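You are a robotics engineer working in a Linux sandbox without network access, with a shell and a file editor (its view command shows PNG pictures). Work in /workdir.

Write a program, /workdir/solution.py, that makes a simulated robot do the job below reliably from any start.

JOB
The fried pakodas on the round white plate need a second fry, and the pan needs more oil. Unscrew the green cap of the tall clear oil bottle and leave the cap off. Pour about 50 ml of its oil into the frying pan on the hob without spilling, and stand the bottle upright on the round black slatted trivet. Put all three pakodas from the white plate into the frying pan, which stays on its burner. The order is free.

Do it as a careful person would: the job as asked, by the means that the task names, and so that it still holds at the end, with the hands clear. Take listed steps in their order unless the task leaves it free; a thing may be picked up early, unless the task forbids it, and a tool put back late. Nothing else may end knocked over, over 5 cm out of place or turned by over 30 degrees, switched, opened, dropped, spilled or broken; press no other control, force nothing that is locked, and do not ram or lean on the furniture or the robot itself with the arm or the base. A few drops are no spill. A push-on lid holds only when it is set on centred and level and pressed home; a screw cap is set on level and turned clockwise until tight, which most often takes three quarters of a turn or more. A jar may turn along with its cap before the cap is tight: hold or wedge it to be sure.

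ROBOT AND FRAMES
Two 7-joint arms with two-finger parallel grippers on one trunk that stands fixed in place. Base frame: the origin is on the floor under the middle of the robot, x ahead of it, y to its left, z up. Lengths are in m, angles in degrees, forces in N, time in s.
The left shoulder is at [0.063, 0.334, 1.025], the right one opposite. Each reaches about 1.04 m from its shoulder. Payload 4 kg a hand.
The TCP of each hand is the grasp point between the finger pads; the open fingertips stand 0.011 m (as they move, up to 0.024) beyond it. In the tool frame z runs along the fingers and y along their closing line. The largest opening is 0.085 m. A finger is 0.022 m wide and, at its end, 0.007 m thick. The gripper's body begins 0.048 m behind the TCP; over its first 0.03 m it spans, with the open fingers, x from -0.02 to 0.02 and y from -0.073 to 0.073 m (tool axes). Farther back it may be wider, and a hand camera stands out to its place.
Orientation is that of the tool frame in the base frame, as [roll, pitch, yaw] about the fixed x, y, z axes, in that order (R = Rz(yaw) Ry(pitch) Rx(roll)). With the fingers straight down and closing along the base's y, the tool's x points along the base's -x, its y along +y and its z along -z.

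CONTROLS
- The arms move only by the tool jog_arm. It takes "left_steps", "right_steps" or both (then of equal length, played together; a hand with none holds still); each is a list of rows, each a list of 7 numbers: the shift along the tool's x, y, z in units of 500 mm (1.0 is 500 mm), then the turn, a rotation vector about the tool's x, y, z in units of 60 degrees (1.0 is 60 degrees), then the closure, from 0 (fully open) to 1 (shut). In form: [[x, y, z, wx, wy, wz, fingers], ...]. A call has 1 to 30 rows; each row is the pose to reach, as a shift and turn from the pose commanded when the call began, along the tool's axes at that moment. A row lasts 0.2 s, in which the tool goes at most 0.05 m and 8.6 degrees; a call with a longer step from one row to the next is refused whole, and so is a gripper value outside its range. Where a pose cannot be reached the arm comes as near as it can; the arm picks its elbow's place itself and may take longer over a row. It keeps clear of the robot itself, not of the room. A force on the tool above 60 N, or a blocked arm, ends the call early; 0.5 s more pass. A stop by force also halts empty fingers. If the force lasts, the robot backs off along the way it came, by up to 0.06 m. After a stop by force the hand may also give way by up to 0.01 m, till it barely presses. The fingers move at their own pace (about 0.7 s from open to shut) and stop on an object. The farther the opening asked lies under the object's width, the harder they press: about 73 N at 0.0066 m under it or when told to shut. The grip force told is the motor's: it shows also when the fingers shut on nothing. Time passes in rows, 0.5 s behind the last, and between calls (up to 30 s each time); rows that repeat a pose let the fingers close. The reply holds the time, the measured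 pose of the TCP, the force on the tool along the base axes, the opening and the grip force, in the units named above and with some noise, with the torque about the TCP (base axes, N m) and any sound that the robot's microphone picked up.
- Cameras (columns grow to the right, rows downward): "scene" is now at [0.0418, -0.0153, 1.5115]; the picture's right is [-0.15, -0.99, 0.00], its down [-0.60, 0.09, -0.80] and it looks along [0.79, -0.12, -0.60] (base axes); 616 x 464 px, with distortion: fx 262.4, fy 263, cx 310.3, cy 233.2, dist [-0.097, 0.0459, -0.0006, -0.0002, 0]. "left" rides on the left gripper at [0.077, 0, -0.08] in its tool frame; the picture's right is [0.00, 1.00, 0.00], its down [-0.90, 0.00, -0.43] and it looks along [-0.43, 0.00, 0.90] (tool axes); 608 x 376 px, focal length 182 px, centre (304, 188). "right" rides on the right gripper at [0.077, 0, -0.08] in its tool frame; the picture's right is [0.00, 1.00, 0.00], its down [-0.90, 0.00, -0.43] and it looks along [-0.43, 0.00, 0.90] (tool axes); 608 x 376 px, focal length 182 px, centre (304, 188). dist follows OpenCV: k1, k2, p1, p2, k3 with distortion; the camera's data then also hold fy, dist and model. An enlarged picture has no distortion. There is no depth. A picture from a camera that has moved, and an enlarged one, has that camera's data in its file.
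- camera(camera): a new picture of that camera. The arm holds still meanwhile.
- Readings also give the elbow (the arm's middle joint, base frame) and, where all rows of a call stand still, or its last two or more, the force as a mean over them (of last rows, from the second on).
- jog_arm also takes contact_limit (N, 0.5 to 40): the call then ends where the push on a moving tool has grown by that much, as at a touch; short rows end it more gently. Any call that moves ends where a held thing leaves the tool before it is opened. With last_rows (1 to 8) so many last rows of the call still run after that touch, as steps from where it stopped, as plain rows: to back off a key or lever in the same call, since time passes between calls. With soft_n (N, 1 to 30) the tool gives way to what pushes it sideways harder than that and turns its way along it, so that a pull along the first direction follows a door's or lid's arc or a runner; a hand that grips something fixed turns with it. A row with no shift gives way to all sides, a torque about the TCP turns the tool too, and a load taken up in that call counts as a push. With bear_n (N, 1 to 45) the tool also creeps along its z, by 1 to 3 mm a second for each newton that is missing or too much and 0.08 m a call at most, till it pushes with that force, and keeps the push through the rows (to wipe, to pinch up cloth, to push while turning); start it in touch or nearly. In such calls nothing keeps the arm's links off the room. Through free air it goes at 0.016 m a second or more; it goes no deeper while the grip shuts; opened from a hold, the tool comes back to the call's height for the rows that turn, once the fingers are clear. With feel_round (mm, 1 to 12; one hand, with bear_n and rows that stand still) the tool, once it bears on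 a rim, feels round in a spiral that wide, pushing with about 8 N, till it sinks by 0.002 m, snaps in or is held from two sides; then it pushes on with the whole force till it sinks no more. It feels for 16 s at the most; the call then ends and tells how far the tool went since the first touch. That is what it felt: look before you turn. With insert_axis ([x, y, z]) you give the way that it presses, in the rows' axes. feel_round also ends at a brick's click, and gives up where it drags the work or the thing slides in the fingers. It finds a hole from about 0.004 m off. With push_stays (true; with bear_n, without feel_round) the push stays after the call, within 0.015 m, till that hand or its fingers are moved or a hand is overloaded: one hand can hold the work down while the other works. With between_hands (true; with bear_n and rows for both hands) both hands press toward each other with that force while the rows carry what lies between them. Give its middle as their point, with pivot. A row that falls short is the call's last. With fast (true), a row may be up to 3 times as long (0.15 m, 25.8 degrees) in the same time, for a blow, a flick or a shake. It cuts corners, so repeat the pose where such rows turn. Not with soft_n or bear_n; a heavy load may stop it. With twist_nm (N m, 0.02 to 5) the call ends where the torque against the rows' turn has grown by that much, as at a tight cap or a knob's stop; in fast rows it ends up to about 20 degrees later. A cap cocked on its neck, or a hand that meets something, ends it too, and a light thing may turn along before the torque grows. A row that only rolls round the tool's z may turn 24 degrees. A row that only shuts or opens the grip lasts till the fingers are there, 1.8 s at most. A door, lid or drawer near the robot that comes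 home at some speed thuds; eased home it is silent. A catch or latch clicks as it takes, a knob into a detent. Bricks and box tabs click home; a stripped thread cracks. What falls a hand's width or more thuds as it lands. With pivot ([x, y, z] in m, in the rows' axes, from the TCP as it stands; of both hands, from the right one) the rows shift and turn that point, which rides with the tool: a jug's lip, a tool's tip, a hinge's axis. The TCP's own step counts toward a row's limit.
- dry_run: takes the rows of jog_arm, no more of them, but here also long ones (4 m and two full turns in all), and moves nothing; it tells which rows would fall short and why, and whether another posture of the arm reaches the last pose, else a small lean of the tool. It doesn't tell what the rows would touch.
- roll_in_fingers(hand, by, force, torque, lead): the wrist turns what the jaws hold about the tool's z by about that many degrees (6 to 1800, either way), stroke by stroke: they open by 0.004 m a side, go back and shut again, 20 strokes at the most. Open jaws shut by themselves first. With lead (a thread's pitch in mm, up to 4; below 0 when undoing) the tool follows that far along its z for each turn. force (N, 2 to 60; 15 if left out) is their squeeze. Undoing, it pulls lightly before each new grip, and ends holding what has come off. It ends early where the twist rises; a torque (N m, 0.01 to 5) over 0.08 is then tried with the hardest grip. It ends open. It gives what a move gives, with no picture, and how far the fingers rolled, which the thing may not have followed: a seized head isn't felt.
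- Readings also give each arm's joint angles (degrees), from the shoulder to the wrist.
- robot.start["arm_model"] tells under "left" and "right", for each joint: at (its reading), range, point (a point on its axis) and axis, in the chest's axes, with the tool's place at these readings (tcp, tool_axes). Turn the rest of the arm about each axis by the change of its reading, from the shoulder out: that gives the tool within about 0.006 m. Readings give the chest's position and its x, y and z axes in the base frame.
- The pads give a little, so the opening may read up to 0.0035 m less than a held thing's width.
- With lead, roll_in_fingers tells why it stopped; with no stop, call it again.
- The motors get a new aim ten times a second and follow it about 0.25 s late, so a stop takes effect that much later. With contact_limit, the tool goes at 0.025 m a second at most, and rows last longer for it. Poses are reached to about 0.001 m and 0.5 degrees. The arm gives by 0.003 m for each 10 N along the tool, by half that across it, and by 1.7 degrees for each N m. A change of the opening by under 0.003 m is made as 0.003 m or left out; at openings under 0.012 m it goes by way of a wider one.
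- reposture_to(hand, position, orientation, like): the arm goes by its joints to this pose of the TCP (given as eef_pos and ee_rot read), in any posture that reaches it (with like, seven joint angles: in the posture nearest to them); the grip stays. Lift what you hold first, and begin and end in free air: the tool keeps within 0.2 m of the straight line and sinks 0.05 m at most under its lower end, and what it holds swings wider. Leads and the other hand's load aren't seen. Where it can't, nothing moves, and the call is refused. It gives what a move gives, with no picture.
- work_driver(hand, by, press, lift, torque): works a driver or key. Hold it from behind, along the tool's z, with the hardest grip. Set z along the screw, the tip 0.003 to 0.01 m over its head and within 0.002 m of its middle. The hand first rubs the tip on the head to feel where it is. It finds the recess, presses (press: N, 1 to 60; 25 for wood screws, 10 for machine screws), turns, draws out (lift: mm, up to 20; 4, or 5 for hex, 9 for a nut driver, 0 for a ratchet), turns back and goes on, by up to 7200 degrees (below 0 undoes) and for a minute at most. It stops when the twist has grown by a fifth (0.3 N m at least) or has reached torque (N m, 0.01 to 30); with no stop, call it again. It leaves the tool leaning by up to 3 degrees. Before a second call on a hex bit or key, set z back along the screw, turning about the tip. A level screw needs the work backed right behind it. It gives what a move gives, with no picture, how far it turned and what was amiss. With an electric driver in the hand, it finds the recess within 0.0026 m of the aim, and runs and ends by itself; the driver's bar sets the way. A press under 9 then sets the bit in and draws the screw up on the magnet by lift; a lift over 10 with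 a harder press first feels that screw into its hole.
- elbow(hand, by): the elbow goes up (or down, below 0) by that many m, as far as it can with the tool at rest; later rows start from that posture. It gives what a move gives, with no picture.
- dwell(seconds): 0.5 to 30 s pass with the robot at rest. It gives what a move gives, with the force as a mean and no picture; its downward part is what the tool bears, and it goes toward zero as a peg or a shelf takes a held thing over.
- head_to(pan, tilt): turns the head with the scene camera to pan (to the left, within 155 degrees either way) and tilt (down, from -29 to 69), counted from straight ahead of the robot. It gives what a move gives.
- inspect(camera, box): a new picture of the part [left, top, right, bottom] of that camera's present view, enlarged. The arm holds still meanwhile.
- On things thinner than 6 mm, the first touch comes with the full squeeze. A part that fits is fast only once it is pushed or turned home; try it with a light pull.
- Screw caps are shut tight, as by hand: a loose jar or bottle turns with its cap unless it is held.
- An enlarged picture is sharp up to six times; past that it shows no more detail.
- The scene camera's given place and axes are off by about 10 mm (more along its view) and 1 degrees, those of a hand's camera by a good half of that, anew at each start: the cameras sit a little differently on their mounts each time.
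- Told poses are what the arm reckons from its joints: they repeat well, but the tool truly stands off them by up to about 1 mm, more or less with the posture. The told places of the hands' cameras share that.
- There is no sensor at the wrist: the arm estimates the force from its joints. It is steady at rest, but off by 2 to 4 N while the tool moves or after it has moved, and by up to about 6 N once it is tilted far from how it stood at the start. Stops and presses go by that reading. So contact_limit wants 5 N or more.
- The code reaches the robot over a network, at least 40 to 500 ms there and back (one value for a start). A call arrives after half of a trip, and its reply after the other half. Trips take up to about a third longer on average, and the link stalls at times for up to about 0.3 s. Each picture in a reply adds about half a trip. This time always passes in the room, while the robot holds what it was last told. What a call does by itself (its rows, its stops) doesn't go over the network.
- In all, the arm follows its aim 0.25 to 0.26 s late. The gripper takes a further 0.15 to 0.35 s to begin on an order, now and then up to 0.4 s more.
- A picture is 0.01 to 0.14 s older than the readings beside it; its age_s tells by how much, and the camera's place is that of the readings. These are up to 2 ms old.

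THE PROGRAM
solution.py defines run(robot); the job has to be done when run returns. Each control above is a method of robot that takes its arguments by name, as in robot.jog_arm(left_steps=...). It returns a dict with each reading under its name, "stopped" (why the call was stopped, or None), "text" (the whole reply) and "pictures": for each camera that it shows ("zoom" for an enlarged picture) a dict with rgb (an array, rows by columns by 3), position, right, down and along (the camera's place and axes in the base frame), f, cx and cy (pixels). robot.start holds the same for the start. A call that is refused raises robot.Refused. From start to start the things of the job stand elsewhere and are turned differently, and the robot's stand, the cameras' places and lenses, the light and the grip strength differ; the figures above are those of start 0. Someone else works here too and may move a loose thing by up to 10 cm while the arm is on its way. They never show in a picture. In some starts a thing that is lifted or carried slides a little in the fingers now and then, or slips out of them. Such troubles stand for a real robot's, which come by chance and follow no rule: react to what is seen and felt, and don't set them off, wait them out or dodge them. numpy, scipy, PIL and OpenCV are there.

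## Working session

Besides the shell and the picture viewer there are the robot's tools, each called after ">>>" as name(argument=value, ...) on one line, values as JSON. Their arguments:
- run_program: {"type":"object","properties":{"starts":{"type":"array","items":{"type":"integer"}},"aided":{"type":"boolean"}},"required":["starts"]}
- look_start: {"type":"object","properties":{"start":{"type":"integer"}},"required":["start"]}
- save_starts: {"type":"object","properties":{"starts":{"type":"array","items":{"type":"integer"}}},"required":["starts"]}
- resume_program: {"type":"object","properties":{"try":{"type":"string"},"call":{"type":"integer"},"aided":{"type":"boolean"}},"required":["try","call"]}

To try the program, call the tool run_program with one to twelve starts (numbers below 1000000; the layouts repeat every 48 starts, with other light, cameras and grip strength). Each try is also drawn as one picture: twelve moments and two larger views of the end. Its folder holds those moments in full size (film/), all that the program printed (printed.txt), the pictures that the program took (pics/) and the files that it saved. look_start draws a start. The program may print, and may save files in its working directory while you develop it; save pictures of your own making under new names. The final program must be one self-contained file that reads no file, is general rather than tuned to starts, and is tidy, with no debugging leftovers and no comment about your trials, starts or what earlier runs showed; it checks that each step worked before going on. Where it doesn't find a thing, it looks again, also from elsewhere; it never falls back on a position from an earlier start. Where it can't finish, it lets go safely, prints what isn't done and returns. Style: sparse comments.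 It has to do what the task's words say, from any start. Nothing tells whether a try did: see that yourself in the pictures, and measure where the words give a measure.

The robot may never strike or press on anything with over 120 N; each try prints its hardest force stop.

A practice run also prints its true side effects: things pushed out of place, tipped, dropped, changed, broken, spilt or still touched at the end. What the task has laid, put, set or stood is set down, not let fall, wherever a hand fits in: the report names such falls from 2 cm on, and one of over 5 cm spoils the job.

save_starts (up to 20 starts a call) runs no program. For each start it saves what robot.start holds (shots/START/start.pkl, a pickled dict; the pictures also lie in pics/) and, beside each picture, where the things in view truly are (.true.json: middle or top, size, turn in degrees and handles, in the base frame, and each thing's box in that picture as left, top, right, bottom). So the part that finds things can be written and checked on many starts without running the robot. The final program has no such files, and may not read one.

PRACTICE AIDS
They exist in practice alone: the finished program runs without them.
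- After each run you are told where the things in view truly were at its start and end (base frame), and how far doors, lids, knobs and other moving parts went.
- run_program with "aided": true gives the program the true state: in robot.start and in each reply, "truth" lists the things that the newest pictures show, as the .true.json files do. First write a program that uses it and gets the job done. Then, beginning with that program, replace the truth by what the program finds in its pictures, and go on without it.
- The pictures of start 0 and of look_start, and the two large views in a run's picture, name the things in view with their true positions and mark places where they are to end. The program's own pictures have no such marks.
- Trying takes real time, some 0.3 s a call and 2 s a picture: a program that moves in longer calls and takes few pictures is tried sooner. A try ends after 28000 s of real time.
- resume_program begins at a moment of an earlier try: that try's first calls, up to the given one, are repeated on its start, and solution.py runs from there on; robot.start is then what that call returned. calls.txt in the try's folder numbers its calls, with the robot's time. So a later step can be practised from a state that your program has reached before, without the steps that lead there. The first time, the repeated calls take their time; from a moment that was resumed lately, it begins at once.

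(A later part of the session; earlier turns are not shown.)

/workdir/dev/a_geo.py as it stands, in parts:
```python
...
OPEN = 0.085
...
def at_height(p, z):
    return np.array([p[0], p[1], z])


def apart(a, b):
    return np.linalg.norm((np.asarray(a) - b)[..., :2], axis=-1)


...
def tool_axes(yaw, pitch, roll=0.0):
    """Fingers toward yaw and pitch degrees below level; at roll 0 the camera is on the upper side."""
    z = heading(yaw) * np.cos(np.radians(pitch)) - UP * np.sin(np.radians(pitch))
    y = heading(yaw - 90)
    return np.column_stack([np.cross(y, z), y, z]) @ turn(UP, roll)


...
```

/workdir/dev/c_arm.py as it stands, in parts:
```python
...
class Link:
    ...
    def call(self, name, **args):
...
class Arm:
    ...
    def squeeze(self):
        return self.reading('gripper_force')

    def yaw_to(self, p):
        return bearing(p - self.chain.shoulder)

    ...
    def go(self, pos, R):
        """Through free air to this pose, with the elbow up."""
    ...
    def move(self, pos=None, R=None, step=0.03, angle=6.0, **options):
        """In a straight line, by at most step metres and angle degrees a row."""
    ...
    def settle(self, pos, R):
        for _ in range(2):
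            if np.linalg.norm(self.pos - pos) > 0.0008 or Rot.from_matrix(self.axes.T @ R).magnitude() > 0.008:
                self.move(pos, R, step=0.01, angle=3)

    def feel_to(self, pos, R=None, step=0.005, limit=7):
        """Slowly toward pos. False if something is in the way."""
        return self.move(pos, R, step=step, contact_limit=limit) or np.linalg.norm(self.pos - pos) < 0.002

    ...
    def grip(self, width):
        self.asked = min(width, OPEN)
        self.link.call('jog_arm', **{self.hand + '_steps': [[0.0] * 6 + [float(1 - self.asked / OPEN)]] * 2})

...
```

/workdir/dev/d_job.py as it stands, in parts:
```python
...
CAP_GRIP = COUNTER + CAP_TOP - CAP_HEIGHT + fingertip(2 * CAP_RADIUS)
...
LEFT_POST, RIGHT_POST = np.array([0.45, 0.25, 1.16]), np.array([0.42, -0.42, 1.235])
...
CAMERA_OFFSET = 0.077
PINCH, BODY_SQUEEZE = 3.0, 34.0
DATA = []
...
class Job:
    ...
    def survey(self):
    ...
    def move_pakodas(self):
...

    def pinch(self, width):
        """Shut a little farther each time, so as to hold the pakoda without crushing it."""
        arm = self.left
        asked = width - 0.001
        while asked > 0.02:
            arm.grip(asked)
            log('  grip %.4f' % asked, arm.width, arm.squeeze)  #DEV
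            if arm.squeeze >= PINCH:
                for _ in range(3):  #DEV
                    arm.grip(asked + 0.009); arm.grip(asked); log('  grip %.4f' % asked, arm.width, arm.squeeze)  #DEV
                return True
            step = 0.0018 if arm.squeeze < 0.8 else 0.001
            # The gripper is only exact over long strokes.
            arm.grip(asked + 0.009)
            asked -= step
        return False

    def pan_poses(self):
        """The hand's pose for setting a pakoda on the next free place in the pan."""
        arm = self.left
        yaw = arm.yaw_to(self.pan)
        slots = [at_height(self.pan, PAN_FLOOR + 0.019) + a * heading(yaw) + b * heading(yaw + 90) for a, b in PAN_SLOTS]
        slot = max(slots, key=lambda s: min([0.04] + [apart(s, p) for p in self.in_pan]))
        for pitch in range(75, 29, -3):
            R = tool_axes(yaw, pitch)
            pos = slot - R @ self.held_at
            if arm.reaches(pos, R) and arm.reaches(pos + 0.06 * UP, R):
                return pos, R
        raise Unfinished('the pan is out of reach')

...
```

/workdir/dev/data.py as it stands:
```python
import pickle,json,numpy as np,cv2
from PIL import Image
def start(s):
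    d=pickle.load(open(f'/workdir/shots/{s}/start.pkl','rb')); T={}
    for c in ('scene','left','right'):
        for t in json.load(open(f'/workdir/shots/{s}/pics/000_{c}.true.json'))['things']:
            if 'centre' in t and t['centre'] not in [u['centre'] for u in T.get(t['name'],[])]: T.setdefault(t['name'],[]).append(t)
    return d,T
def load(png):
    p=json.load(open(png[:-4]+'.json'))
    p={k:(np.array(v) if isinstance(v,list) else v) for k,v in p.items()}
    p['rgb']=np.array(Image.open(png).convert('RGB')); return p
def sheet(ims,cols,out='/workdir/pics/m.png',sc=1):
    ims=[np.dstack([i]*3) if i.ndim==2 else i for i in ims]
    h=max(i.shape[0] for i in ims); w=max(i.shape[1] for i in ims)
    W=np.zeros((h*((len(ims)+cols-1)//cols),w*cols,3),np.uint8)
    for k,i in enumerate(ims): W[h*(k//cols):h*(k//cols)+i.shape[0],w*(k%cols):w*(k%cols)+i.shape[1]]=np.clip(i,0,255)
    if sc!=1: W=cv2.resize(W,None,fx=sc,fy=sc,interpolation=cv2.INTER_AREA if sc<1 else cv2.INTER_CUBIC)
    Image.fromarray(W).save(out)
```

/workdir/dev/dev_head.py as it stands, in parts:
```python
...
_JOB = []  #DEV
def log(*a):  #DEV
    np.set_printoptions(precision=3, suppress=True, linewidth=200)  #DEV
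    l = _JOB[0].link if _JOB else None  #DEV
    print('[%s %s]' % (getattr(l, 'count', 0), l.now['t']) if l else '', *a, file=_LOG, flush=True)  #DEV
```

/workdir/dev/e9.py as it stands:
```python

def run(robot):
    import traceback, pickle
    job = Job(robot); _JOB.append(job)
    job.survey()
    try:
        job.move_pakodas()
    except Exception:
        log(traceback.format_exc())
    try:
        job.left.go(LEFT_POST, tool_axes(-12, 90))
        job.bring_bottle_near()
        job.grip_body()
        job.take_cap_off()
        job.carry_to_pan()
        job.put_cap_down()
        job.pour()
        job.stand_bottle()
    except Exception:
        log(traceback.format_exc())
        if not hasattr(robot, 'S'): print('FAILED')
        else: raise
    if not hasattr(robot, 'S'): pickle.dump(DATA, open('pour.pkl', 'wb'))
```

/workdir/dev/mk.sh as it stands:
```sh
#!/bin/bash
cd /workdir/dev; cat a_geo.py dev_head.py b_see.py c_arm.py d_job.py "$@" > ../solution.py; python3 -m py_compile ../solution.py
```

```bash
cd /workdir/dev; python3 - <<'E'
s=open('c_arm.py').read()
s=s.replace("[[0.0] * 6 + [float(1 - self.asked / OPEN)]] * 2})","[[0.0] * 6 + [float(1 - self.asked / OPEN)]] * 4})")
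open('c_arm.py','w').write(s)
s=open('d_job.py').read()
a=s.index('    def pinch(self, width):'); b=s.index('    def pan_poses(self):')
s=s[:a]+'''    def pinch(self, width):
        """Find the pakoda's width by the lightest touch, and only then squeeze: fingers that run into it crush it."""
        arm = self.left
        asked = width + 0.001
        while asked > 0.02:
            arm.grip(asked + GRIP_STEP + 0.0005)
            arm.grip(asked)
            log('  grip %.4f' % asked, arm.width, arm.squeeze)  #DEV
            if arm.squeeze >= TOUCH:
                arm.grip(asked - GRIP_STEP)
                log('  firm %.4f' % arm.asked, arm.width, arm.squeeze)  #DEV
                for _ in range(2):  #DEV
                    if arm.squeeze < 2: break  #DEV
                    arm.grip(asked + 0.0036); arm.grip(asked); log('  grip %.4f' % asked, arm.width, arm.squeeze)  #DEV
                    arm.grip(asked - GRIP_STEP); log('  firm %.4f' % arm.asked, arm.width, arm.squeeze)  #DEV
                if arm.squeeze >= PINCH:
                    return True
                asked = arm.asked + 0.0007
            asked -= 0.0007
        return False

'''+s[b:]
s=s.replace("PINCH, BODY_SQUEEZE = 3.0, 34.0","GRIP_STEP = 0.0031\nTOUCH, PINCH, BODY_SQUEEZE = 1.0, 2.5, 34.0")
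open('d_job.py','w').write(s)
open('e11.py','w').write('''

def run(robot):
    job = Job(robot); _JOB.append(job)
    job.survey()
    job.move_pakodas()
''')
E
./mk.sh e11.py; python3 mock.py 1 2 | cut -c1-200
```

```text
1 t 275 after pour 0 calls 153 pics 38 V0 583 poured 0.0 inpan 3 off 0.282  
2 t 254 after pour 0 calls 153 pics 38 V0 354 poured 0.0 inpan 3 off 0.244  
```

>>> run_program(starts=[1,18,24,33,10,15,36,43], aided=true)

```text
start 1: the program ran to its end; ended at 256 s after 153 calls; force stops 0; side effects: none; picture: runs/019_start1/film.png
truly, at the start (base frame, m): sunflower oil bottle middle [0.449, -0.299, 1.006], turned 147.0 degrees; frying pan middle [0.804, -0.126, 0.948], turned -114.0 degrees; trivet top [0.471, -0.018, 0.888], turned -108.0 degrees; pakoda middle [0.485, 0.27, 0.889], turned -90.0 degrees; pakoda middle [0.485, 0.19, 0.888], turned -90.0 degrees; pakoda middle [0.55, 0.23, 0.889], turned -90.0 degrees; lid middle [0.449, -0.299, 1.137], turned 147.0 degrees; side plate middle [0.51, 0.23, 0.88], turned -90.0 degrees; trivet middle [0.471, -0.018, 0.879], turned -108.0 degrees
truly, at the end (base frame, m): sunflower oil bottle middle [0.449, -0.299, 1.006], turned 147.0 degrees; frying pan middle [0.804, -0.126, 0.948], turned -114.0 degrees; trivet top [0.471, -0.018, 0.888], turned -108.0 degrees; pakoda middle [0.811, -0.035, 0.933], turned -18.0 degrees; pakoda middle [0.867, -0.032, 0.932], turned -17.0 degrees; pakoda middle [0.843, -0.087, 0.933], turned -28.0 degrees; lid middle [0.449, -0.299, 1.137], turned 147.0 degrees; side plate middle [0.51, 0.23, 0.88], turned -90.0 degrees; trivet middle [0.471, -0.018, 0.879], turned -108.0 degrees; batter bowl middle [0.78, 0.405, 0.911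], turned -90.0 degrees; back left knob middle [0.688, -0.428, 0.904], turned to 0.0 degrees (shut 0.0, open 160.0); front left knob middle [0.688, -0.35, 0.904], turned to 160.0 degrees (shut 0.0, open 160.0); middle knob middle [0.688, -0.506, 0.904], turned to 0.0 degrees (shut 0.0, open 160.0); large burner crown middle [0.826, -0.037, 0.895], turned -90.0 degrees
truly, parts that move: back left knob turns from 0 (shut) to 160 (open) degrees: 0 at the start, 0 to 0 on the way, 0 at the end; front left knob turns from 0 (shut) to 160 (open) degrees: 160 at the start, 160 to 160 on the way, 160 at the end; middle knob turns from 0 (shut) to 160 (open) degrees: 0 at the start, 0 to 0 on the way, 0 at the end; back right knob turns from 0 (shut) to 160 (open) degrees: 0 at the start, 0 to 0 on the way, 0 at the end; top drawer slides from 0 (shut) to 475 (open) mm: 0 at the start, 0 to 0 on the way, 0 at the end; left hob cupboard door turns from 0 (shut) to 108 (open) degrees: 0 at the start, 0 to 0 on the way, 0 at the end

start 18: the program crashed; ended at 284 s after 172 calls; force stops 0; side effects: pakoda broken; picture: runs/019_start18/film.png
truly, at the start (base frame, m): sunflower oil bottle middle [0.525, -0.524, 1.006], turned 152.0 degrees; frying pan middle [0.804, -0.176, 0.948], turned -114.0 degrees; trivet top [0.511, -0.071, 0.888], turned 34.0 degrees; pakoda middle [0.485, 0.22, 0.889], turned -90.0 degrees; pakoda middle [0.485, 0.14, 0.888], turned -90.0 degrees; pakoda middle [0.55, 0.18, 0.889], turned -90.0 degrees; lid middle [0.525, -0.524, 1.137], turned 152.0 degrees; side plate middle [0.51, 0.18, 0.88], turned -90.0 degrees; trivet middle [0.511, -0.071, 0.879], turned 34.0 degrees
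truly, at the end (base frame, m): sunflower oil bottle middle [0.525, -0.524, 1.006], turned 152.0 degrees; frying pan middle [0.804, -0.176, 0.948], turned -114.0 degrees; trivet top [0.511, -0.071, 0.888], turned 34.0 degrees; pakoda middle [0.81, -0.081, 0.933], turned -21.0 degrees; pakoda middle [0.872, -0.08, 0.932], turned -11.0 degrees; pakoda middle [0.848, -0.136, 0.932], turned -29.0 degrees; lid middle [0.525, -0.524, 1.137], turned 152.0 degrees; side plate middle [0.51, 0.18, 0.88], turned -90.0 degrees; trivet middle [0.511, -0.071, 0.879], turned 34.0 degrees; large burner crown middle [0.826, -0.087, 0.895], turned -90.0 degrees; batter bowl middle [0.78, 0.355, 0.911], turned -90.0 degrees; left pan support middle [0.957, -0.086, 0.903], turned -90.0 degrees; front left knob middle [0.688, -0.4, 0.904], turned to 160.0 degrees (shut 0.0, open 160.0); back left knob middle [0.688, -0.478, 0.904], turned to 0.0 degrees (shut 0.0, open 160.0); middle knob middle [0.688, -0.556, 0.904], turned to 0.0 degrees (shut 0.0, open 160.0)
truly, parts that move: front left knob turns from 0 (shut) to 160 (open) degrees: 160 at the start, 160 to 160 on the way, 160 at the end; back left knob turns from 0 (shut) to 160 (open) degrees: 0 at the start, 0 to 0 on the way, 0 at the end; middle knob turns from 0 (shut) to 160 (open) degrees: 0 at the start, 0 to 0 on the way, 0 at the end; top drawer slides from 0 (shut) to 475 (open) mm: 0 at the start, 0 to 0 on the way, 0 at the end; left hob cupboard door turns from 0 (shut) to 108 (open) degrees: 0 at the start, 0 to 0 on the way, 0 at the end
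Traceback (most recent call last):
  File "solution.py", line 1052, in run
    job.move_pakodas()
    ~~~~~~~~~~~~~~~~^^
  File "solution.py", line 641, in move_pakodas
    raise Unfinished(f'{len(self.in_pan)} of the 3 pakodas are seen in the pan')
<run_path>.Unfinished: 2 of the 3 pakodas are seen in the pan

start 24: the program ran to its end; ended at 305 s after 180 calls; force stops 0; side effects: pakoda broken; picture: runs/019_start24/film.png
truly, at the start (base frame, m): sunflower oil bottle middle [0.456, -0.384, 1.006], turned 51.0 degrees; frying pan middle [0.854, -0.126, 0.948], turned -114.0 degrees; trivet top [0.6, -0.029, 0.888], turned 37.0 degrees; pakoda middle [0.535, 0.27, 0.889], turned -90.0 degrees; pakoda middle [0.535, 0.19, 0.888], turned -90.0 degrees; pakoda middle [0.6, 0.23, 0.889], turned -90.0 degrees; lid middle [0.456, -0.384, 1.137], turned 51.0 degrees; side plate middle [0.56, 0.23, 0.88], turned -90.0 degrees
truly, at the end (base frame, m): sunflower oil bottle middle [0.456, -0.384, 1.006], turned 51.0 degrees; frying pan middle [0.854, -0.126, 0.948], turned -114.0 degrees; trivet top [0.6, -0.029, 0.888], turned 37.0 degrees; pakoda middle [0.86, -0.033, 0.933], turned -17.0 degrees; pakoda middle [0.921, -0.029, 0.932], turned -10.0 degrees; pakoda middle [0.898, -0.083, 0.932], turned -22.0 degrees; lid middle [0.456, -0.384, 1.137], turned 51.0 degrees; side plate middle [0.56, 0.231, 0.88], turned -90.0 degrees; trivet middle [0.6, -0.029, 0.879], turned 37.0 degrees; batter bowl middle [0.83, 0.405, 0.911], turned -90.0 degrees; large burner crown middle [0.876, -0.037, 0.895], turned -90.0 degrees
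truly, parts that move: front left knob turns from 0 (shut) to 160 (open) degrees: 160 at the start, 160 to 160 on the way, 160 at the end; back left knob turns from 0 (shut) to 160 (open) degrees: 0 at the start, 0 to 0 on the way, 0 at the end; middle knob turns from 0 (shut) to 160 (open) degrees: 0 at the start, 0 to 0 on the way, 0 at the end; back right knob turns from 0 (shut) to 160 (open) degrees: 0 at the start, 0 to 0 on the way, 0 at the end; top drawer slides from 0 (shut) to 475 (open) mm: 0 at the start, 0 to 0 on the way, 0 at the end; left hob cupboard door turns from 0 (shut) to 108 (open) degrees: 0 at the start, 0 to 0 on the way, 0 at the end

start 33: the program ran to its end; ended at 343 s after 182 calls; force stops 0; side effects: none; picture: runs/019_start33/film.png
truly, at the start (base frame, m): sunflower oil bottle middle [0.355, -0.407, 1.006], turned 57.0 degrees; frying pan middle [0.754, -0.076, 0.948], turned -114.0 degrees; trivet top [0.476, -0.221, 0.888], turned 21.0 degrees; pakoda middle [0.435, 0.32, 0.889], turned -90.0 degrees; pakoda middle [0.435, 0.24, 0.888], turned -90.0 degrees; pakoda middle [0.5, 0.28, 0.889], turned -90.0 degrees; lid middle [0.355, -0.407, 1.137], turned 57.0 degrees; trivet middle [0.476, -0.221, 0.879], turned 21.0 degrees; side plate middle [0.46, 0.28, 0.88], turned -90.0 degrees
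truly, at the end (base frame, m): sunflower oil bottle middle [0.355, -0.407, 1.006], turned 57.0 degrees; frying pan middle [0.754, -0.076, 0.948], turned -114.0 degrees; trivet top [0.476, -0.221, 0.888], turned 21.0 degrees; pakoda middle [0.762, 0.016, 0.933], turned -15.0 degrees; pakoda middle [0.814, 0.019, 0.932], turned 153.0 degrees; pakoda middle [0.789, -0.033, 0.932], turned -29.0 degrees; lid middle [0.355, -0.407, 1.137], turned 57.0 degrees; side plate middle [0.46, 0.28, 0.88], turned -90.0 degrees; batter bowl middle [0.73, 0.455, 0.911], turned -90.0 degrees; middle knob middle [0.638, -0.456, 0.904], turned to 0.0 degrees (shut 0.0, open 160.0); back left knob middle [0.638, -0.378, 0.904], turned to 0.0 degrees (shut 0.0, open 160.0); trivet middle [0.476, -0.221, 0.879], turned 21.0 degrees; back right knob middle [0.638, -0.534, 0.904], turned to 0.0 degrees (shut 0.0, open 160.0); front left knob middle [0.638, -0.3, 0.904], turned to 160.0 degrees (shut 0.0, open 160.0); front right knob middle [0.638, -0.612, 0.904], turned to 0.0 degrees (shut 0.0, open 160.0); large burner crown middle [0.776, 0.013, 0.895], turned -90.0 degrees
truly, parts that move: middle knob turns from 0 (shut) to 160 (open) degrees: 0 at the start, 0 to 0 on the way, 0 at the end; back left knob turns from 0 (shut) to 160 (open) degrees: 0 at the start, 0 to 0 on the way, 0 at the end; back right knob turns from 0 (shut) to 160 (open) degrees: 0 at the start, 0 to 0 on the way, 0 at the end; front left knob turns from 0 (shut) to 160 (open) degrees: 160 at the start, 160 to 160 on the way, 160 at the end; front right knob turns from 0 (shut) to 160 (open) degrees: 0 at the start, 0 to 0 on the way, 0 at the end; top drawer slides from 0 (shut) to 475 (open) mm: 0 at the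 start, 0 to 0 on the way, 0 at the end

start 10: the program ran to its end; ended at 279 s after 146 calls; force stops 0; side effects: none; picture: runs/019_start10/film.png
truly, at the start (base frame, m): sunflower oil bottle middle [0.416, -0.265, 1.006], turned -13.0 degrees; frying pan middle [0.804, -0.076, 0.948], turned -114.0 degrees; trivet top [0.543, -0.018, 0.888], turned -27.0 degrees; pakoda middle [0.485, 0.32, 0.889], turned -90.0 degrees; pakoda middle [0.485, 0.24, 0.888], turned -90.0 degrees; pakoda middle [0.55, 0.28, 0.889], turned -90.0 degrees; lid middle [0.416, -0.265, 1.137], turned -13.0 degrees; side plate middle [0.51, 0.28, 0.88], turned -90.0 degrees; trivet middle [0.543, -0.018, 0.879], turned -27.0 degrees
truly, at the end (base frame, m): sunflower oil bottle middle [0.416, -0.265, 1.006], turned -13.0 degrees; frying pan middle [0.804, -0.076, 0.948], turned -114.0 degrees; trivet top [0.543, -0.018, 0.888], turned -27.0 degrees; pakoda middle [0.881, 0.006, 0.933], turned -13.0 degrees; pakoda middle [0.86, 0.033, 0.932], turned -14.0 degrees; pakoda middle [0.849, -0.034, 0.932], turned -26.0 degrees; side plate middle [0.508, 0.28, 0.88], turned -90.0 degrees; lid middle [0.416, -0.265, 1.137], turned -13.0 degrees; trivet middle [0.543, -0.018, 0.879], turned -27.0 degrees; batter bowl middle [0.78, 0.455, 0.911], turned -90.0 degrees; middle knob middle [0.688, -0.456, 0.904], turned to 0.0 degrees (shut 0.0, open 160.0); back left knob middle [0.688, -0.378, 0.904], turned to 0.0 degrees (shut 0.0, open 160.0); back right knob middle [0.688, -0.534, 0.904], turned to 0.0 degrees (shut 0.0, open 160.0); front left knob middle [0.688, -0.3, 0.904], turned to 160.0 degrees (shut 0.0, open 160.0); large burner crown middle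 [0.826, 0.013, 0.895], turned -90.0 degrees
truly, parts that move: middle knob turns from 0 (shut) to 160 (open) degrees: 0 at the start, 0 to 0 on the way, 0 at the end; back left knob turns from 0 (shut) to 160 (open) degrees: 0 at the start, 0 to 0 on the way, 0 at the end; back right knob turns from 0 (shut) to 160 (open) degrees: 0 at the start, 0 to 0 on the way, 0 at the end; front left knob turns from 0 (shut) to 160 (open) degrees: 160 at the start, 160 to 160 on the way, 160 at the end; front right knob turns from 0 (shut) to 160 (open) degrees: 0 at the start, 0 to 0 on the way, 0 at the end; top drawer slides from 0 (shut) to 475 (open) mm: 0 at the start, 0 to 0 on the way, 0 at the end; left hob cupboard door turns from 0 (shut) to 108 (open) degrees: 0 at the start, 0 to 0 on the way, 0 at the end

start 15: the program ran to its end; ended at 394 s after 195 calls; force stops 0; side effects: pakoda broken; pakoda broken; pakoda broken; picture: runs/019_start15/film.png
truly, at the start (base frame, m): sunflower oil bottle middle [0.435, -0.448, 1.006], turned -157.0 degrees; frying pan middle [0.754, -0.126, 0.948], turned -114.0 degrees; trivet top [0.438, -0.259, 0.888], turned -110.0 degrees; pakoda middle [0.435, 0.27, 0.889], turned -90.0 degrees; pakoda middle [0.435, 0.19, 0.888], turned -90.0 degrees; pakoda middle [0.5, 0.23, 0.889], turned -90.0 degrees; lid middle [0.435, -0.448, 1.137], turned -156.0 degrees; trivet middle [0.438, -0.259, 0.879], turned -110.0 degrees; side plate middle [0.46, 0.23, 0.88], turned -90.0 degrees
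truly, at the end (base frame, m): sunflower oil bottle middle [0.435, -0.448, 1.006], turned -157.0 degrees; frying pan middle [0.754, -0.126, 0.948], turned -114.0 degrees; trivet top [0.438, -0.259, 0.888], turned -110.0 degrees; pakoda middle [0.819, -0.03, 0.932], turned -22.0 degrees; pakoda middle [0.789, -0.083, 0.932], turned -32.0 degrees; pakoda middle [0.822, -0.093, 0.933], turned -41.0 degrees; lid middle [0.435, -0.448, 1.137], turned -156.0 degrees; side plate middle [0.46, 0.23, 0.88], turned -90.0 degrees; batter bowl middle [0.73, 0.405, 0.911], turned -90.0 degrees; trivet middle [0.438, -0.259, 0.879], turned -110.0 degrees; back left knob middle [0.638, -0.428, 0.904], turned to 0.0 degrees (shut 0.0, open 160.0); front left knob middle [0.638, -0.35, 0.904], turned to 160.0 degrees (shut 0.0, open 160.0); middle knob middle [0.638, -0.506, 0.904], turned to 0.0 degrees (shut 0.0, open 160.0); back right knob middle [0.638, -0.584, 0.904], turned to 0.0 degrees (shut 0.0, open 160.0); large burner crown middle [0.776, -0.037, 0.895], turned -90.0 degrees
truly, parts that move: back left knob turns from 0 (shut) to 160 (open) degrees: 0 at the start, 0 to 0 on the way, 0 at the end; front left knob turns from 0 (shut) to 160 (open) degrees: 160 at the start, 160 to 160 on the way, 160 at the end; middle knob turns from 0 (shut) to 160 (open) degrees: 0 at the start, 0 to 0 on the way, 0 at the end; back right knob turns from 0 (shut) to 160 (open) degrees: 0 at the start, 0 to 0 on the way, 0 at the end; top drawer slides from 0 (shut) to 475 (open) mm: 0 at the start, 0 to 0 on the way, 0 at the end; left hob cupboard door turns from 0 (shut) to 108 (open) degrees: 0 at the start, 0 to 0 on the way, 0 at the end

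start 36: the program ran to its end; ended at 322 s after 170 calls; force stops 0; side effects: pakoda broken; pakoda broken; picture: runs/019_start36/film.png
truly, at the start (base frame, m): sunflower oil bottle middle [0.564, -0.453, 1.006], turned -72.0 degrees; frying pan middle [0.854, -0.176, 0.948], turned -114.0 degrees; trivet top [0.581, -0.123, 0.888], turned -113.0 degrees; pakoda middle [0.535, 0.22, 0.889], turned -90.0 degrees; pakoda middle [0.535, 0.14, 0.888], turned -90.0 degrees; pakoda middle [0.6, 0.18, 0.889], turned -90.0 degrees; lid middle [0.564, -0.453, 1.137], turned -72.0 degrees; side plate middle [0.56, 0.18, 0.88], turned -90.0 degrees
truly, at the end (base frame, m): sunflower oil bottle middle [0.564, -0.453, 1.006], turned -72.0 degrees; frying pan middle [0.854, -0.176, 0.948], turned -114.0 degrees; trivet top [0.581, -0.123, 0.888], turned -113.0 degrees; pakoda middle [0.856, -0.08, 0.933], turned -19.0 degrees; pakoda middle [0.916, -0.08, 0.931], turned -9.0 degrees; pakoda middle [0.893, -0.132, 0.932], turned -25.0 degrees; side plate middle [0.559, 0.181, 0.88], turned -90.0 degrees; lid middle [0.564, -0.453, 1.137], turned -72.0 degrees; trivet middle [0.581, -0.123, 0.879], turned -113.0 degrees; batter bowl middle [0.83, 0.355, 0.911], turned -90.0 degrees; large burner crown middle [0.876, -0.087, 0.895], turned -90.0 degrees
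truly, parts that move: front left knob turns from 0 (shut) to 160 (open) degrees: 160 at the start, 160 to 160 on the way, 160 at the end; back left knob turns from 0 (shut) to 160 (open) degrees: 0 at the start, 0 to 0 on the way, 0 at the end; middle knob turns from 0 (shut) to 160 (open) degrees: 0 at the start, 0 to 0 on the way, 0 at the end; top drawer slides from 0 (shut) to 475 (open) mm: 0 at the start, 0 to 0 on the way, 0 at the end; left hob cupboard door turns from 0 (shut) to 108 (open) degrees: 0 at the start, 0 to 0 on the way, 0 at the end

start 43: the program ran to its end; ended at 307 s after 170 calls; force stops 0; side effects: pakoda broken; picture: runs/019_start43/film.png
truly, at the start (base frame, m): sunflower oil bottle middle [0.507, -0.346, 1.006], turned 48.0 degrees; frying pan middle [0.854, -0.076, 0.948], turned -114.0 degrees; trivet top [0.54, -0.05, 0.888], turned 175.0 degrees; pakoda middle [0.535, 0.32, 0.889], turned -90.0 degrees; pakoda middle [0.535, 0.24, 0.888], turned -90.0 degrees; pakoda middle [0.6, 0.28, 0.889], turned -90.0 degrees; lid middle [0.507, -0.346, 1.137], turned 48.0 degrees; trivet middle [0.54, -0.05, 0.879], turned 175.0 degrees
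truly, at the end (base frame, m): sunflower oil bottle middle [0.507, -0.346, 1.006], turned 48.0 degrees; frying pan middle [0.854, -0.076, 0.948], turned -114.0 degrees; trivet top [0.54, -0.05, 0.888], turned 175.0 degrees; pakoda middle [0.853, 0.016, 0.933], turned -15.0 degrees; pakoda middle [0.916, 0.021, 0.932], turned -14.0 degrees; pakoda middle [0.902, -0.033, 0.932], turned -20.0 degrees; lid middle [0.507, -0.346, 1.137], turned 48.0 degrees; side plate middle [0.56, 0.28, 0.88], turned -90.0 degrees; batter bowl middle [0.83, 0.455, 0.911], turned -90.0 degrees; trivet middle [0.54, -0.05, 0.879], turned 175.0 degrees; large burner crown middle [0.876, 0.013, 0.895], turned -90.0 degrees
truly, parts that move: back left knob turns from 0 (shut) to 160 (open) degrees: 0 at the start, 0 to 0 on the way, 0 at the end; front left knob turns from 0 (shut) to 160 (open) degrees: 160 at the start, 160 to 160 on the way, 160 at the end; middle knob turns from 0 (shut) to 160 (open) degrees: 0 at the start, 0 to 0 on the way, 0 at the end; back right knob turns from 0 (shut) to 160 (open) degrees: 0 at the start, 0 to 0 on the way, 0 at the end; top drawer slides from 0 (shut) to 475 (open) mm: 0 at the start, 0 to 0 on the way, 0 at the end; left hob cupboard door turns from 0 (shut) to 108 (open) degrees: 0 at the start, 0 to 0 on the way, 0 at the end
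```

```bash
cd /workdir/runs; cat > /workdir/dev/griplog.sh <<'E'
for d in "$@"; do echo -n "== $d"; grep -E "  grip|  firm|lump yaw|over pan|lost|left the" $d/log.txt | awk '{ if ($3=="grip") { if ($6>0.5) printf "%s>%s/%s ", substr($4,4), substr($5,4), $6; else printf "." } else if ($3=="firm") printf "F%s>%s/%s ", substr($4,4), substr($5,4), $6; else if ($3=="lump") {printf "\n w%s: ", $7} else if ($3=="over") printf "| over %s %s", $6,$7; else if ($3=="lost") printf " LOST %s %s",$4,$5; else if ($3=="!") printf "[stop r%s] ", $8; else printf "%s %s", $3,$4 } END {print ""}' | cut -c1-260; done
E
bash /workdir/dev/griplog.sh 019_start*
```

```text
== 019_start1
 w0.0291: ..287>291/1.5 F256>281/7.8 287>291/1.2 F256>276/10.0 .F256>281/7.2 | over 0.0281 7.0
 w0.0321: ........275>281/3.0 F244>268/8.5 275>281/2.2 F244>268/9.3 275>276/1.8 F244>268/8.6 | over 0.0268 9.6
 w0.0299: .302>312/1.7 F271>276/3.1 302>304/0.6 F271>276/1.7 271>276/0.8 264>273/4.7 F233>265/11.6 264>291/8.3 F233>281/22.2 264>289/10.2 F233>281/19.1 | over 0.0265 11.5
== 019_start10
 w0.0284: 294>296/0.7 287>292/2.0 F256>278/13.5 287>292/1.1 F256>281/13.1 287>292/1.6 F256>278/12.8 | over 0.0278 11.7
 w0.0316: ....298>281/1.4 F267>281/1.8 267>274/5.7 F236>259/16.1 267>266/3.9 F236>252/6.6 267>259/1.2 F236>252/9.7 | over 0.0252 9.8
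 w0.0297: .300>3/0.7 ..279>281/0.7 272>274/4.0 F241>263/11.7 272>278/3.6 F241>259/7.2 .F241>255/10.9 | over 0.0255 10.8
== 019_start15
 w0.0297: ..293>296/1.0 [stop r4] F262>264/0.1 ....234>24/1.3 F203>228/12.9 234>24/1.6 F203>228/12.8 234>24/0.6 F203>228/16.0 | over 0.0228 16.9
 w0.0328: .....303>304/0.8 .289>276/3.5 [stop r4] F258>264/0.3 ..244>228/7.0 F213>228/7.0 .[stop r4] F213>292/1.4 .206>208/1.5 F175>196/12.3 206>2/8.6 F175>196/15.8 206>208/0.6 F175>196/12.3 | over 0.0196 11.7
 w0.0307: 
 w0.0305: ..[stop r4] 301>304/0.8 ....[stop r4] 266>284/4.1 [stop r4] F235>272/0.0 235>24/1.7 F204>232/15.8 235>244/0.6 F204>232/15.4 [stop r4] 235>224/6.3 F204>216/9.3 | over 0.0216 9.0
== 019_start18
 w0.0298: 308>304/1.0 F277>289/4.4 .[stop r4] F277>279/0.0 ..263>26/0.7 .249>256/1.0 F218>243/13.2 [stop r4] .F218>232/6.9 .F218>232/6.5 | over 0.0232 7.0
 w0.0329: ......[stop r4] .290>293/1.0 F259>26/1.9 259>26/3.7 F228>253/11.8 259>264/0.7 F228>249/12.4 259>264/1.0 F228>249/13.0 | over 0.0249 12.4
 w0.0308: ......276>279/1.9 F245>268/12.1 276>276/2.2 F245>268/11.3 276>276/1.4 F245>264/12.5 | over 0.0264 11.7
== 019_start24
 w0.0309: ....291>297/0.6 284>29/1.6 F253>28/12.5 284>29/1.4 F253>28/12.6 284>29/1.4 F253>28/12.2 | over 0.028 11.4
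 w0.0337: .........284>28/2.3 [stop r4] F253>255/0.3 ..239>231/0.6 ..218>22/9.5 F187>22/16.2 218>227/3.8 F187>217/16.5 218>227/3.5 F187>217/16.5 | over 0.0217 17.0
 w0.0319: ........273>273/2.7 F242>262/11.1 273>276/1.0 F242>262/12.2 273>276/1.0 F242>262/12.4 | over 0.0262 12.3
== 019_start33
 w0.0314: ......282>292/1.3 F251>273/8.0 .F251>267/11.7 .F251>265/13.2 | over 0.0265 13.4
 w0.0353: 
 w0.0353: ...........286>281/1.0 F255>267/9.5 .F255>267/7.5 .F255>273/7.3 | over 0.0273 7.5
 w0.0318: ...307>305/0.6 ...279>273/3.2 F248>265/12.1 279>275/1.0 F248>267/9.4 .F248>265/12.3 | over 0.0265 12.6
== 019_start36
 w0.0306: .309>296/1.2 [stop r4] F278>283/0.1 .271>276/0.6 264>268/0.6 257>264/2.4 F226>253/12.5 257>264/0.9 F226>253/13.3 257>264/1.1 F226>253/13.8 | over 0.0253 13.0
 w0.0340: ...329>333/0.7 .....287>276/2.3 [stop r4] F256>329/2.1 .F256>243/0.6 .249>239/0.7 .235>239/0.8 228>228/9.5 F197>224/15.6 228>236/3.1 F197>224/20.6 228>232/6.5 F197>224/18.3 | over 0.0224 18.3
 w0.0313: ..309>312/1.2 F278>276/4.2 309>308/0.7 F278>276/2.7 .F278>276/3.3 | over 0.0276 3.6
== 019_start43
 w0.0306: ....288>285/7.3 [stop r4] F257>276/0.1 257>255/0.7 250>252/1.5 F219>243/12.2 250>255/0.6 F219>243/11.5 .F219>243/12.0 | over 0.0243 12.1
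 w0.0340: .........287>279/0.9 280>276/2.2 F249>267/10.9 280>276/2.8 F249>267/9.8 280>276/1.9 F249>267/10.3 | over 0.0267 9.0
 w0.0317: ....299>303/0.8 ..278>279/1.1 F247>267/8.1 .F247>267/10.0 278>279/0.6 F247>264/10.6 | over 0.0264 10.7
```

```bash
cd /workdir/dev; python3 - <<'E'
s=open('d_job.py').read()
a=s.index('    def pinch(self, width):'); b=s.index('    def pan_poses(self):')
s=s[:a]+'''    def pinch(self, width):
        """Find the pakoda's width by the lightest touch, and only then squeeze."""
        arm = self.left
        asked, touches = width + 0.001, 0
        while asked > 0.02:
            arm.grip(max(arm.width, arm.asked) + 0.004)
            arm.grip(asked)
            log('  grip %.4f' % asked, arm.width, arm.squeeze)  #DEV
            touches = touches + 1 if arm.squeeze >= TOUCH else 0
            if touches == 2:
                arm.grip(asked - GRIP_STEP)
                log('  firm %.4f' % arm.asked, arm.width, arm.squeeze)  #DEV
                for _ in range(4):  #DEV
                    if arm.squeeze < 2: break  #DEV
                    arm.grip(asked + 0.006); arm.grip(asked - GRIP_STEP); log('  firm %.4f' % arm.asked, arm.width, arm.squeeze)  #DEV
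                return arm.squeeze >= PINCH
            if not touches:
                asked -= 0.0007
        return False

'''+s[b:]
s=s.replace("GRIP_STEP = 0.0031\nTOUCH, PINCH, BODY_SQUEEZE = 1.0, 2.5, 34.0","GRIP_STEP = 0.0034\nTOUCH, PINCH, BODY_SQUEEZE = 0.9, 2.5, 34.0")
open('d_job.py','w').write(s)
open('e11.py','w').write('''

def order(arm, w, rows, moving):
    arm.asked = w
    t = arm.link.now['t']
    steps = [[0.0, 0.0, (0.0015 if moving and i % 2 == 0 else 0.0) * (-1 if order.k % 2 else 1), 0, 0, 0, float(1 - w / OPEN)] for i in range(rows)]
    order.k += bool(moving and rows % 2)
    r = arm.link.call('jog_arm', **{arm.hand + '_steps': steps})
    return [round(r['t'] - t, 1), round(arm.width * 1000, 1), arm.squeeze] + (['STOP'] if r['stopped'] else [])
order.k = 0

def rest(arm):
    r = arm.link.call('dwell', seconds=0.5)
    return [round(arm.width * 1000, 1), arm.squeeze]

def run(robot):
    job = Job(robot); _JOB.append(job)
    rng = np.random.default_rng(list(__import__('os').urandom(4)))
    b = job.link.truth['sunflower oil bottle'][0]['centre']
    near = lambda L: any(apart(b, p + (0,)) < 0.004 for p in L)
    if near([(0.449, -0.299), (0.435, -0.448), (0.456, -0.384), (0.346, -0.367)]):
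        arm = job.right
        arm.go(RIGHT_POST, tool_axes(arm.yaw_to(RIGHT_POST), 90))
        R = tool_axes(arm.yaw_to(np.array(b)), 90)
        arm.move(at_height(b, CAP_GRIP + 0.04), R); arm.settle(at_height(b, CAP_GRIP + 0.04), R)
        arm.feel_to(at_height(b, CAP_GRIP), R); arm.settle(at_height(b, CAP_GRIP), R)
        arm.grip(0.035)
        while job.link.now['t'] < 330:
            wide = float(rng.choice([0.042, 0.047]))
            order(arm, wide, 3, False)
            w = round(float(rng.uniform(0.0352, 0.0392)), 4); moving = int(rng.random() < 0.4); rows = int(rng.choice([1, 1, 2, 3, 4] if not moving else [2, 3, 4, 5, 6]))
            log('CAP', w * 1000, wide * 1000, moving, rows, order(arm, w, rows, moving), rest(arm), rest(arm))
    elif near([(0.415, -0.327), (0.647, -0.511)]):
        arm = job.right
        while job.link.now['t'] < 330:
            order(arm, 0.05, 1, False); base = order(arm, 0.04, 3, False)
            d = float(rng.choice([-0.5, -1, -1.4, -1.7, -2.2, -2.8, -3.2, -3.6, -5, -7, 1, 2, 2.8, 3.2])); moving = int(rng.random() < 0.4); rows = int(rng.choice([1, 1, 2, 3] if not moving else [2, 3, 4, 5]))
            log('AIR', d, base[1], moving, rows, order(arm, 0.04 + d / 1000, rows, moving), rest(arm), rest(arm))
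    else:
        job.survey()
        try:
            job.move_pakodas()
        except Unfinished as e:
            log(e)
''')
E
./mk.sh e11.py; python3 mock.py 1 3 5 | cut -c1-300
```

```text
1 t 0 after pour 0 calls 0 pics 0 V0 583 poured 0.0 inpan 0 off 0.282  Traceback (most recent call last):
  File "/workdir/dev/mock.py", line 133, in one
    try: S['run'](m)
         ~~~~~~~~^^^
  File "solution.py", line 1064, in run
    b = job.link.truth['sunflower oil bottle'][0]['centre']
        ~~~~~~~~~~~~~~^^^^^^^^^^^^^^^^^^^^^^^^
KeyError: 'sunflower oil bottle'

3 t 0 after pour 0 calls 0 pics 0 V0 333 poured 0.0 inpan 0 off 0.297  Traceback (most recent call last):
  File "/workdir/dev/mock.py", line 133, in one
    try: S['run'](m)
         ~~~~~~~~^^^
  File "solution.py", line 1064, in run
    b = job.link.truth['sunflower oil bottle'][0]['centre']
        ~~~~~~~~~~~~~~^^^^^^^^^^^^^^^^^^^^^^^^
KeyError: 'sunflower oil bottle'

5 t 0 after pour 0 calls 0 pics 0 V0 533 poured 0.0 inpan 0 off 0.251  Traceback (most recent call last):
  File "/workdir/dev/mock.py", line 133, in one
    try: S['run'](m)
         ~~~~~~~~^^^
  File "solution.py", line 1064, in run
    b = job.link.truth['sunflower oil bottle'][0]['centre']
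        ~~~~~~~~~~~~~~^^^^^^^^^^^^^^^^^^^^^^^^
KeyError: 'sunflower oil bottle'
```

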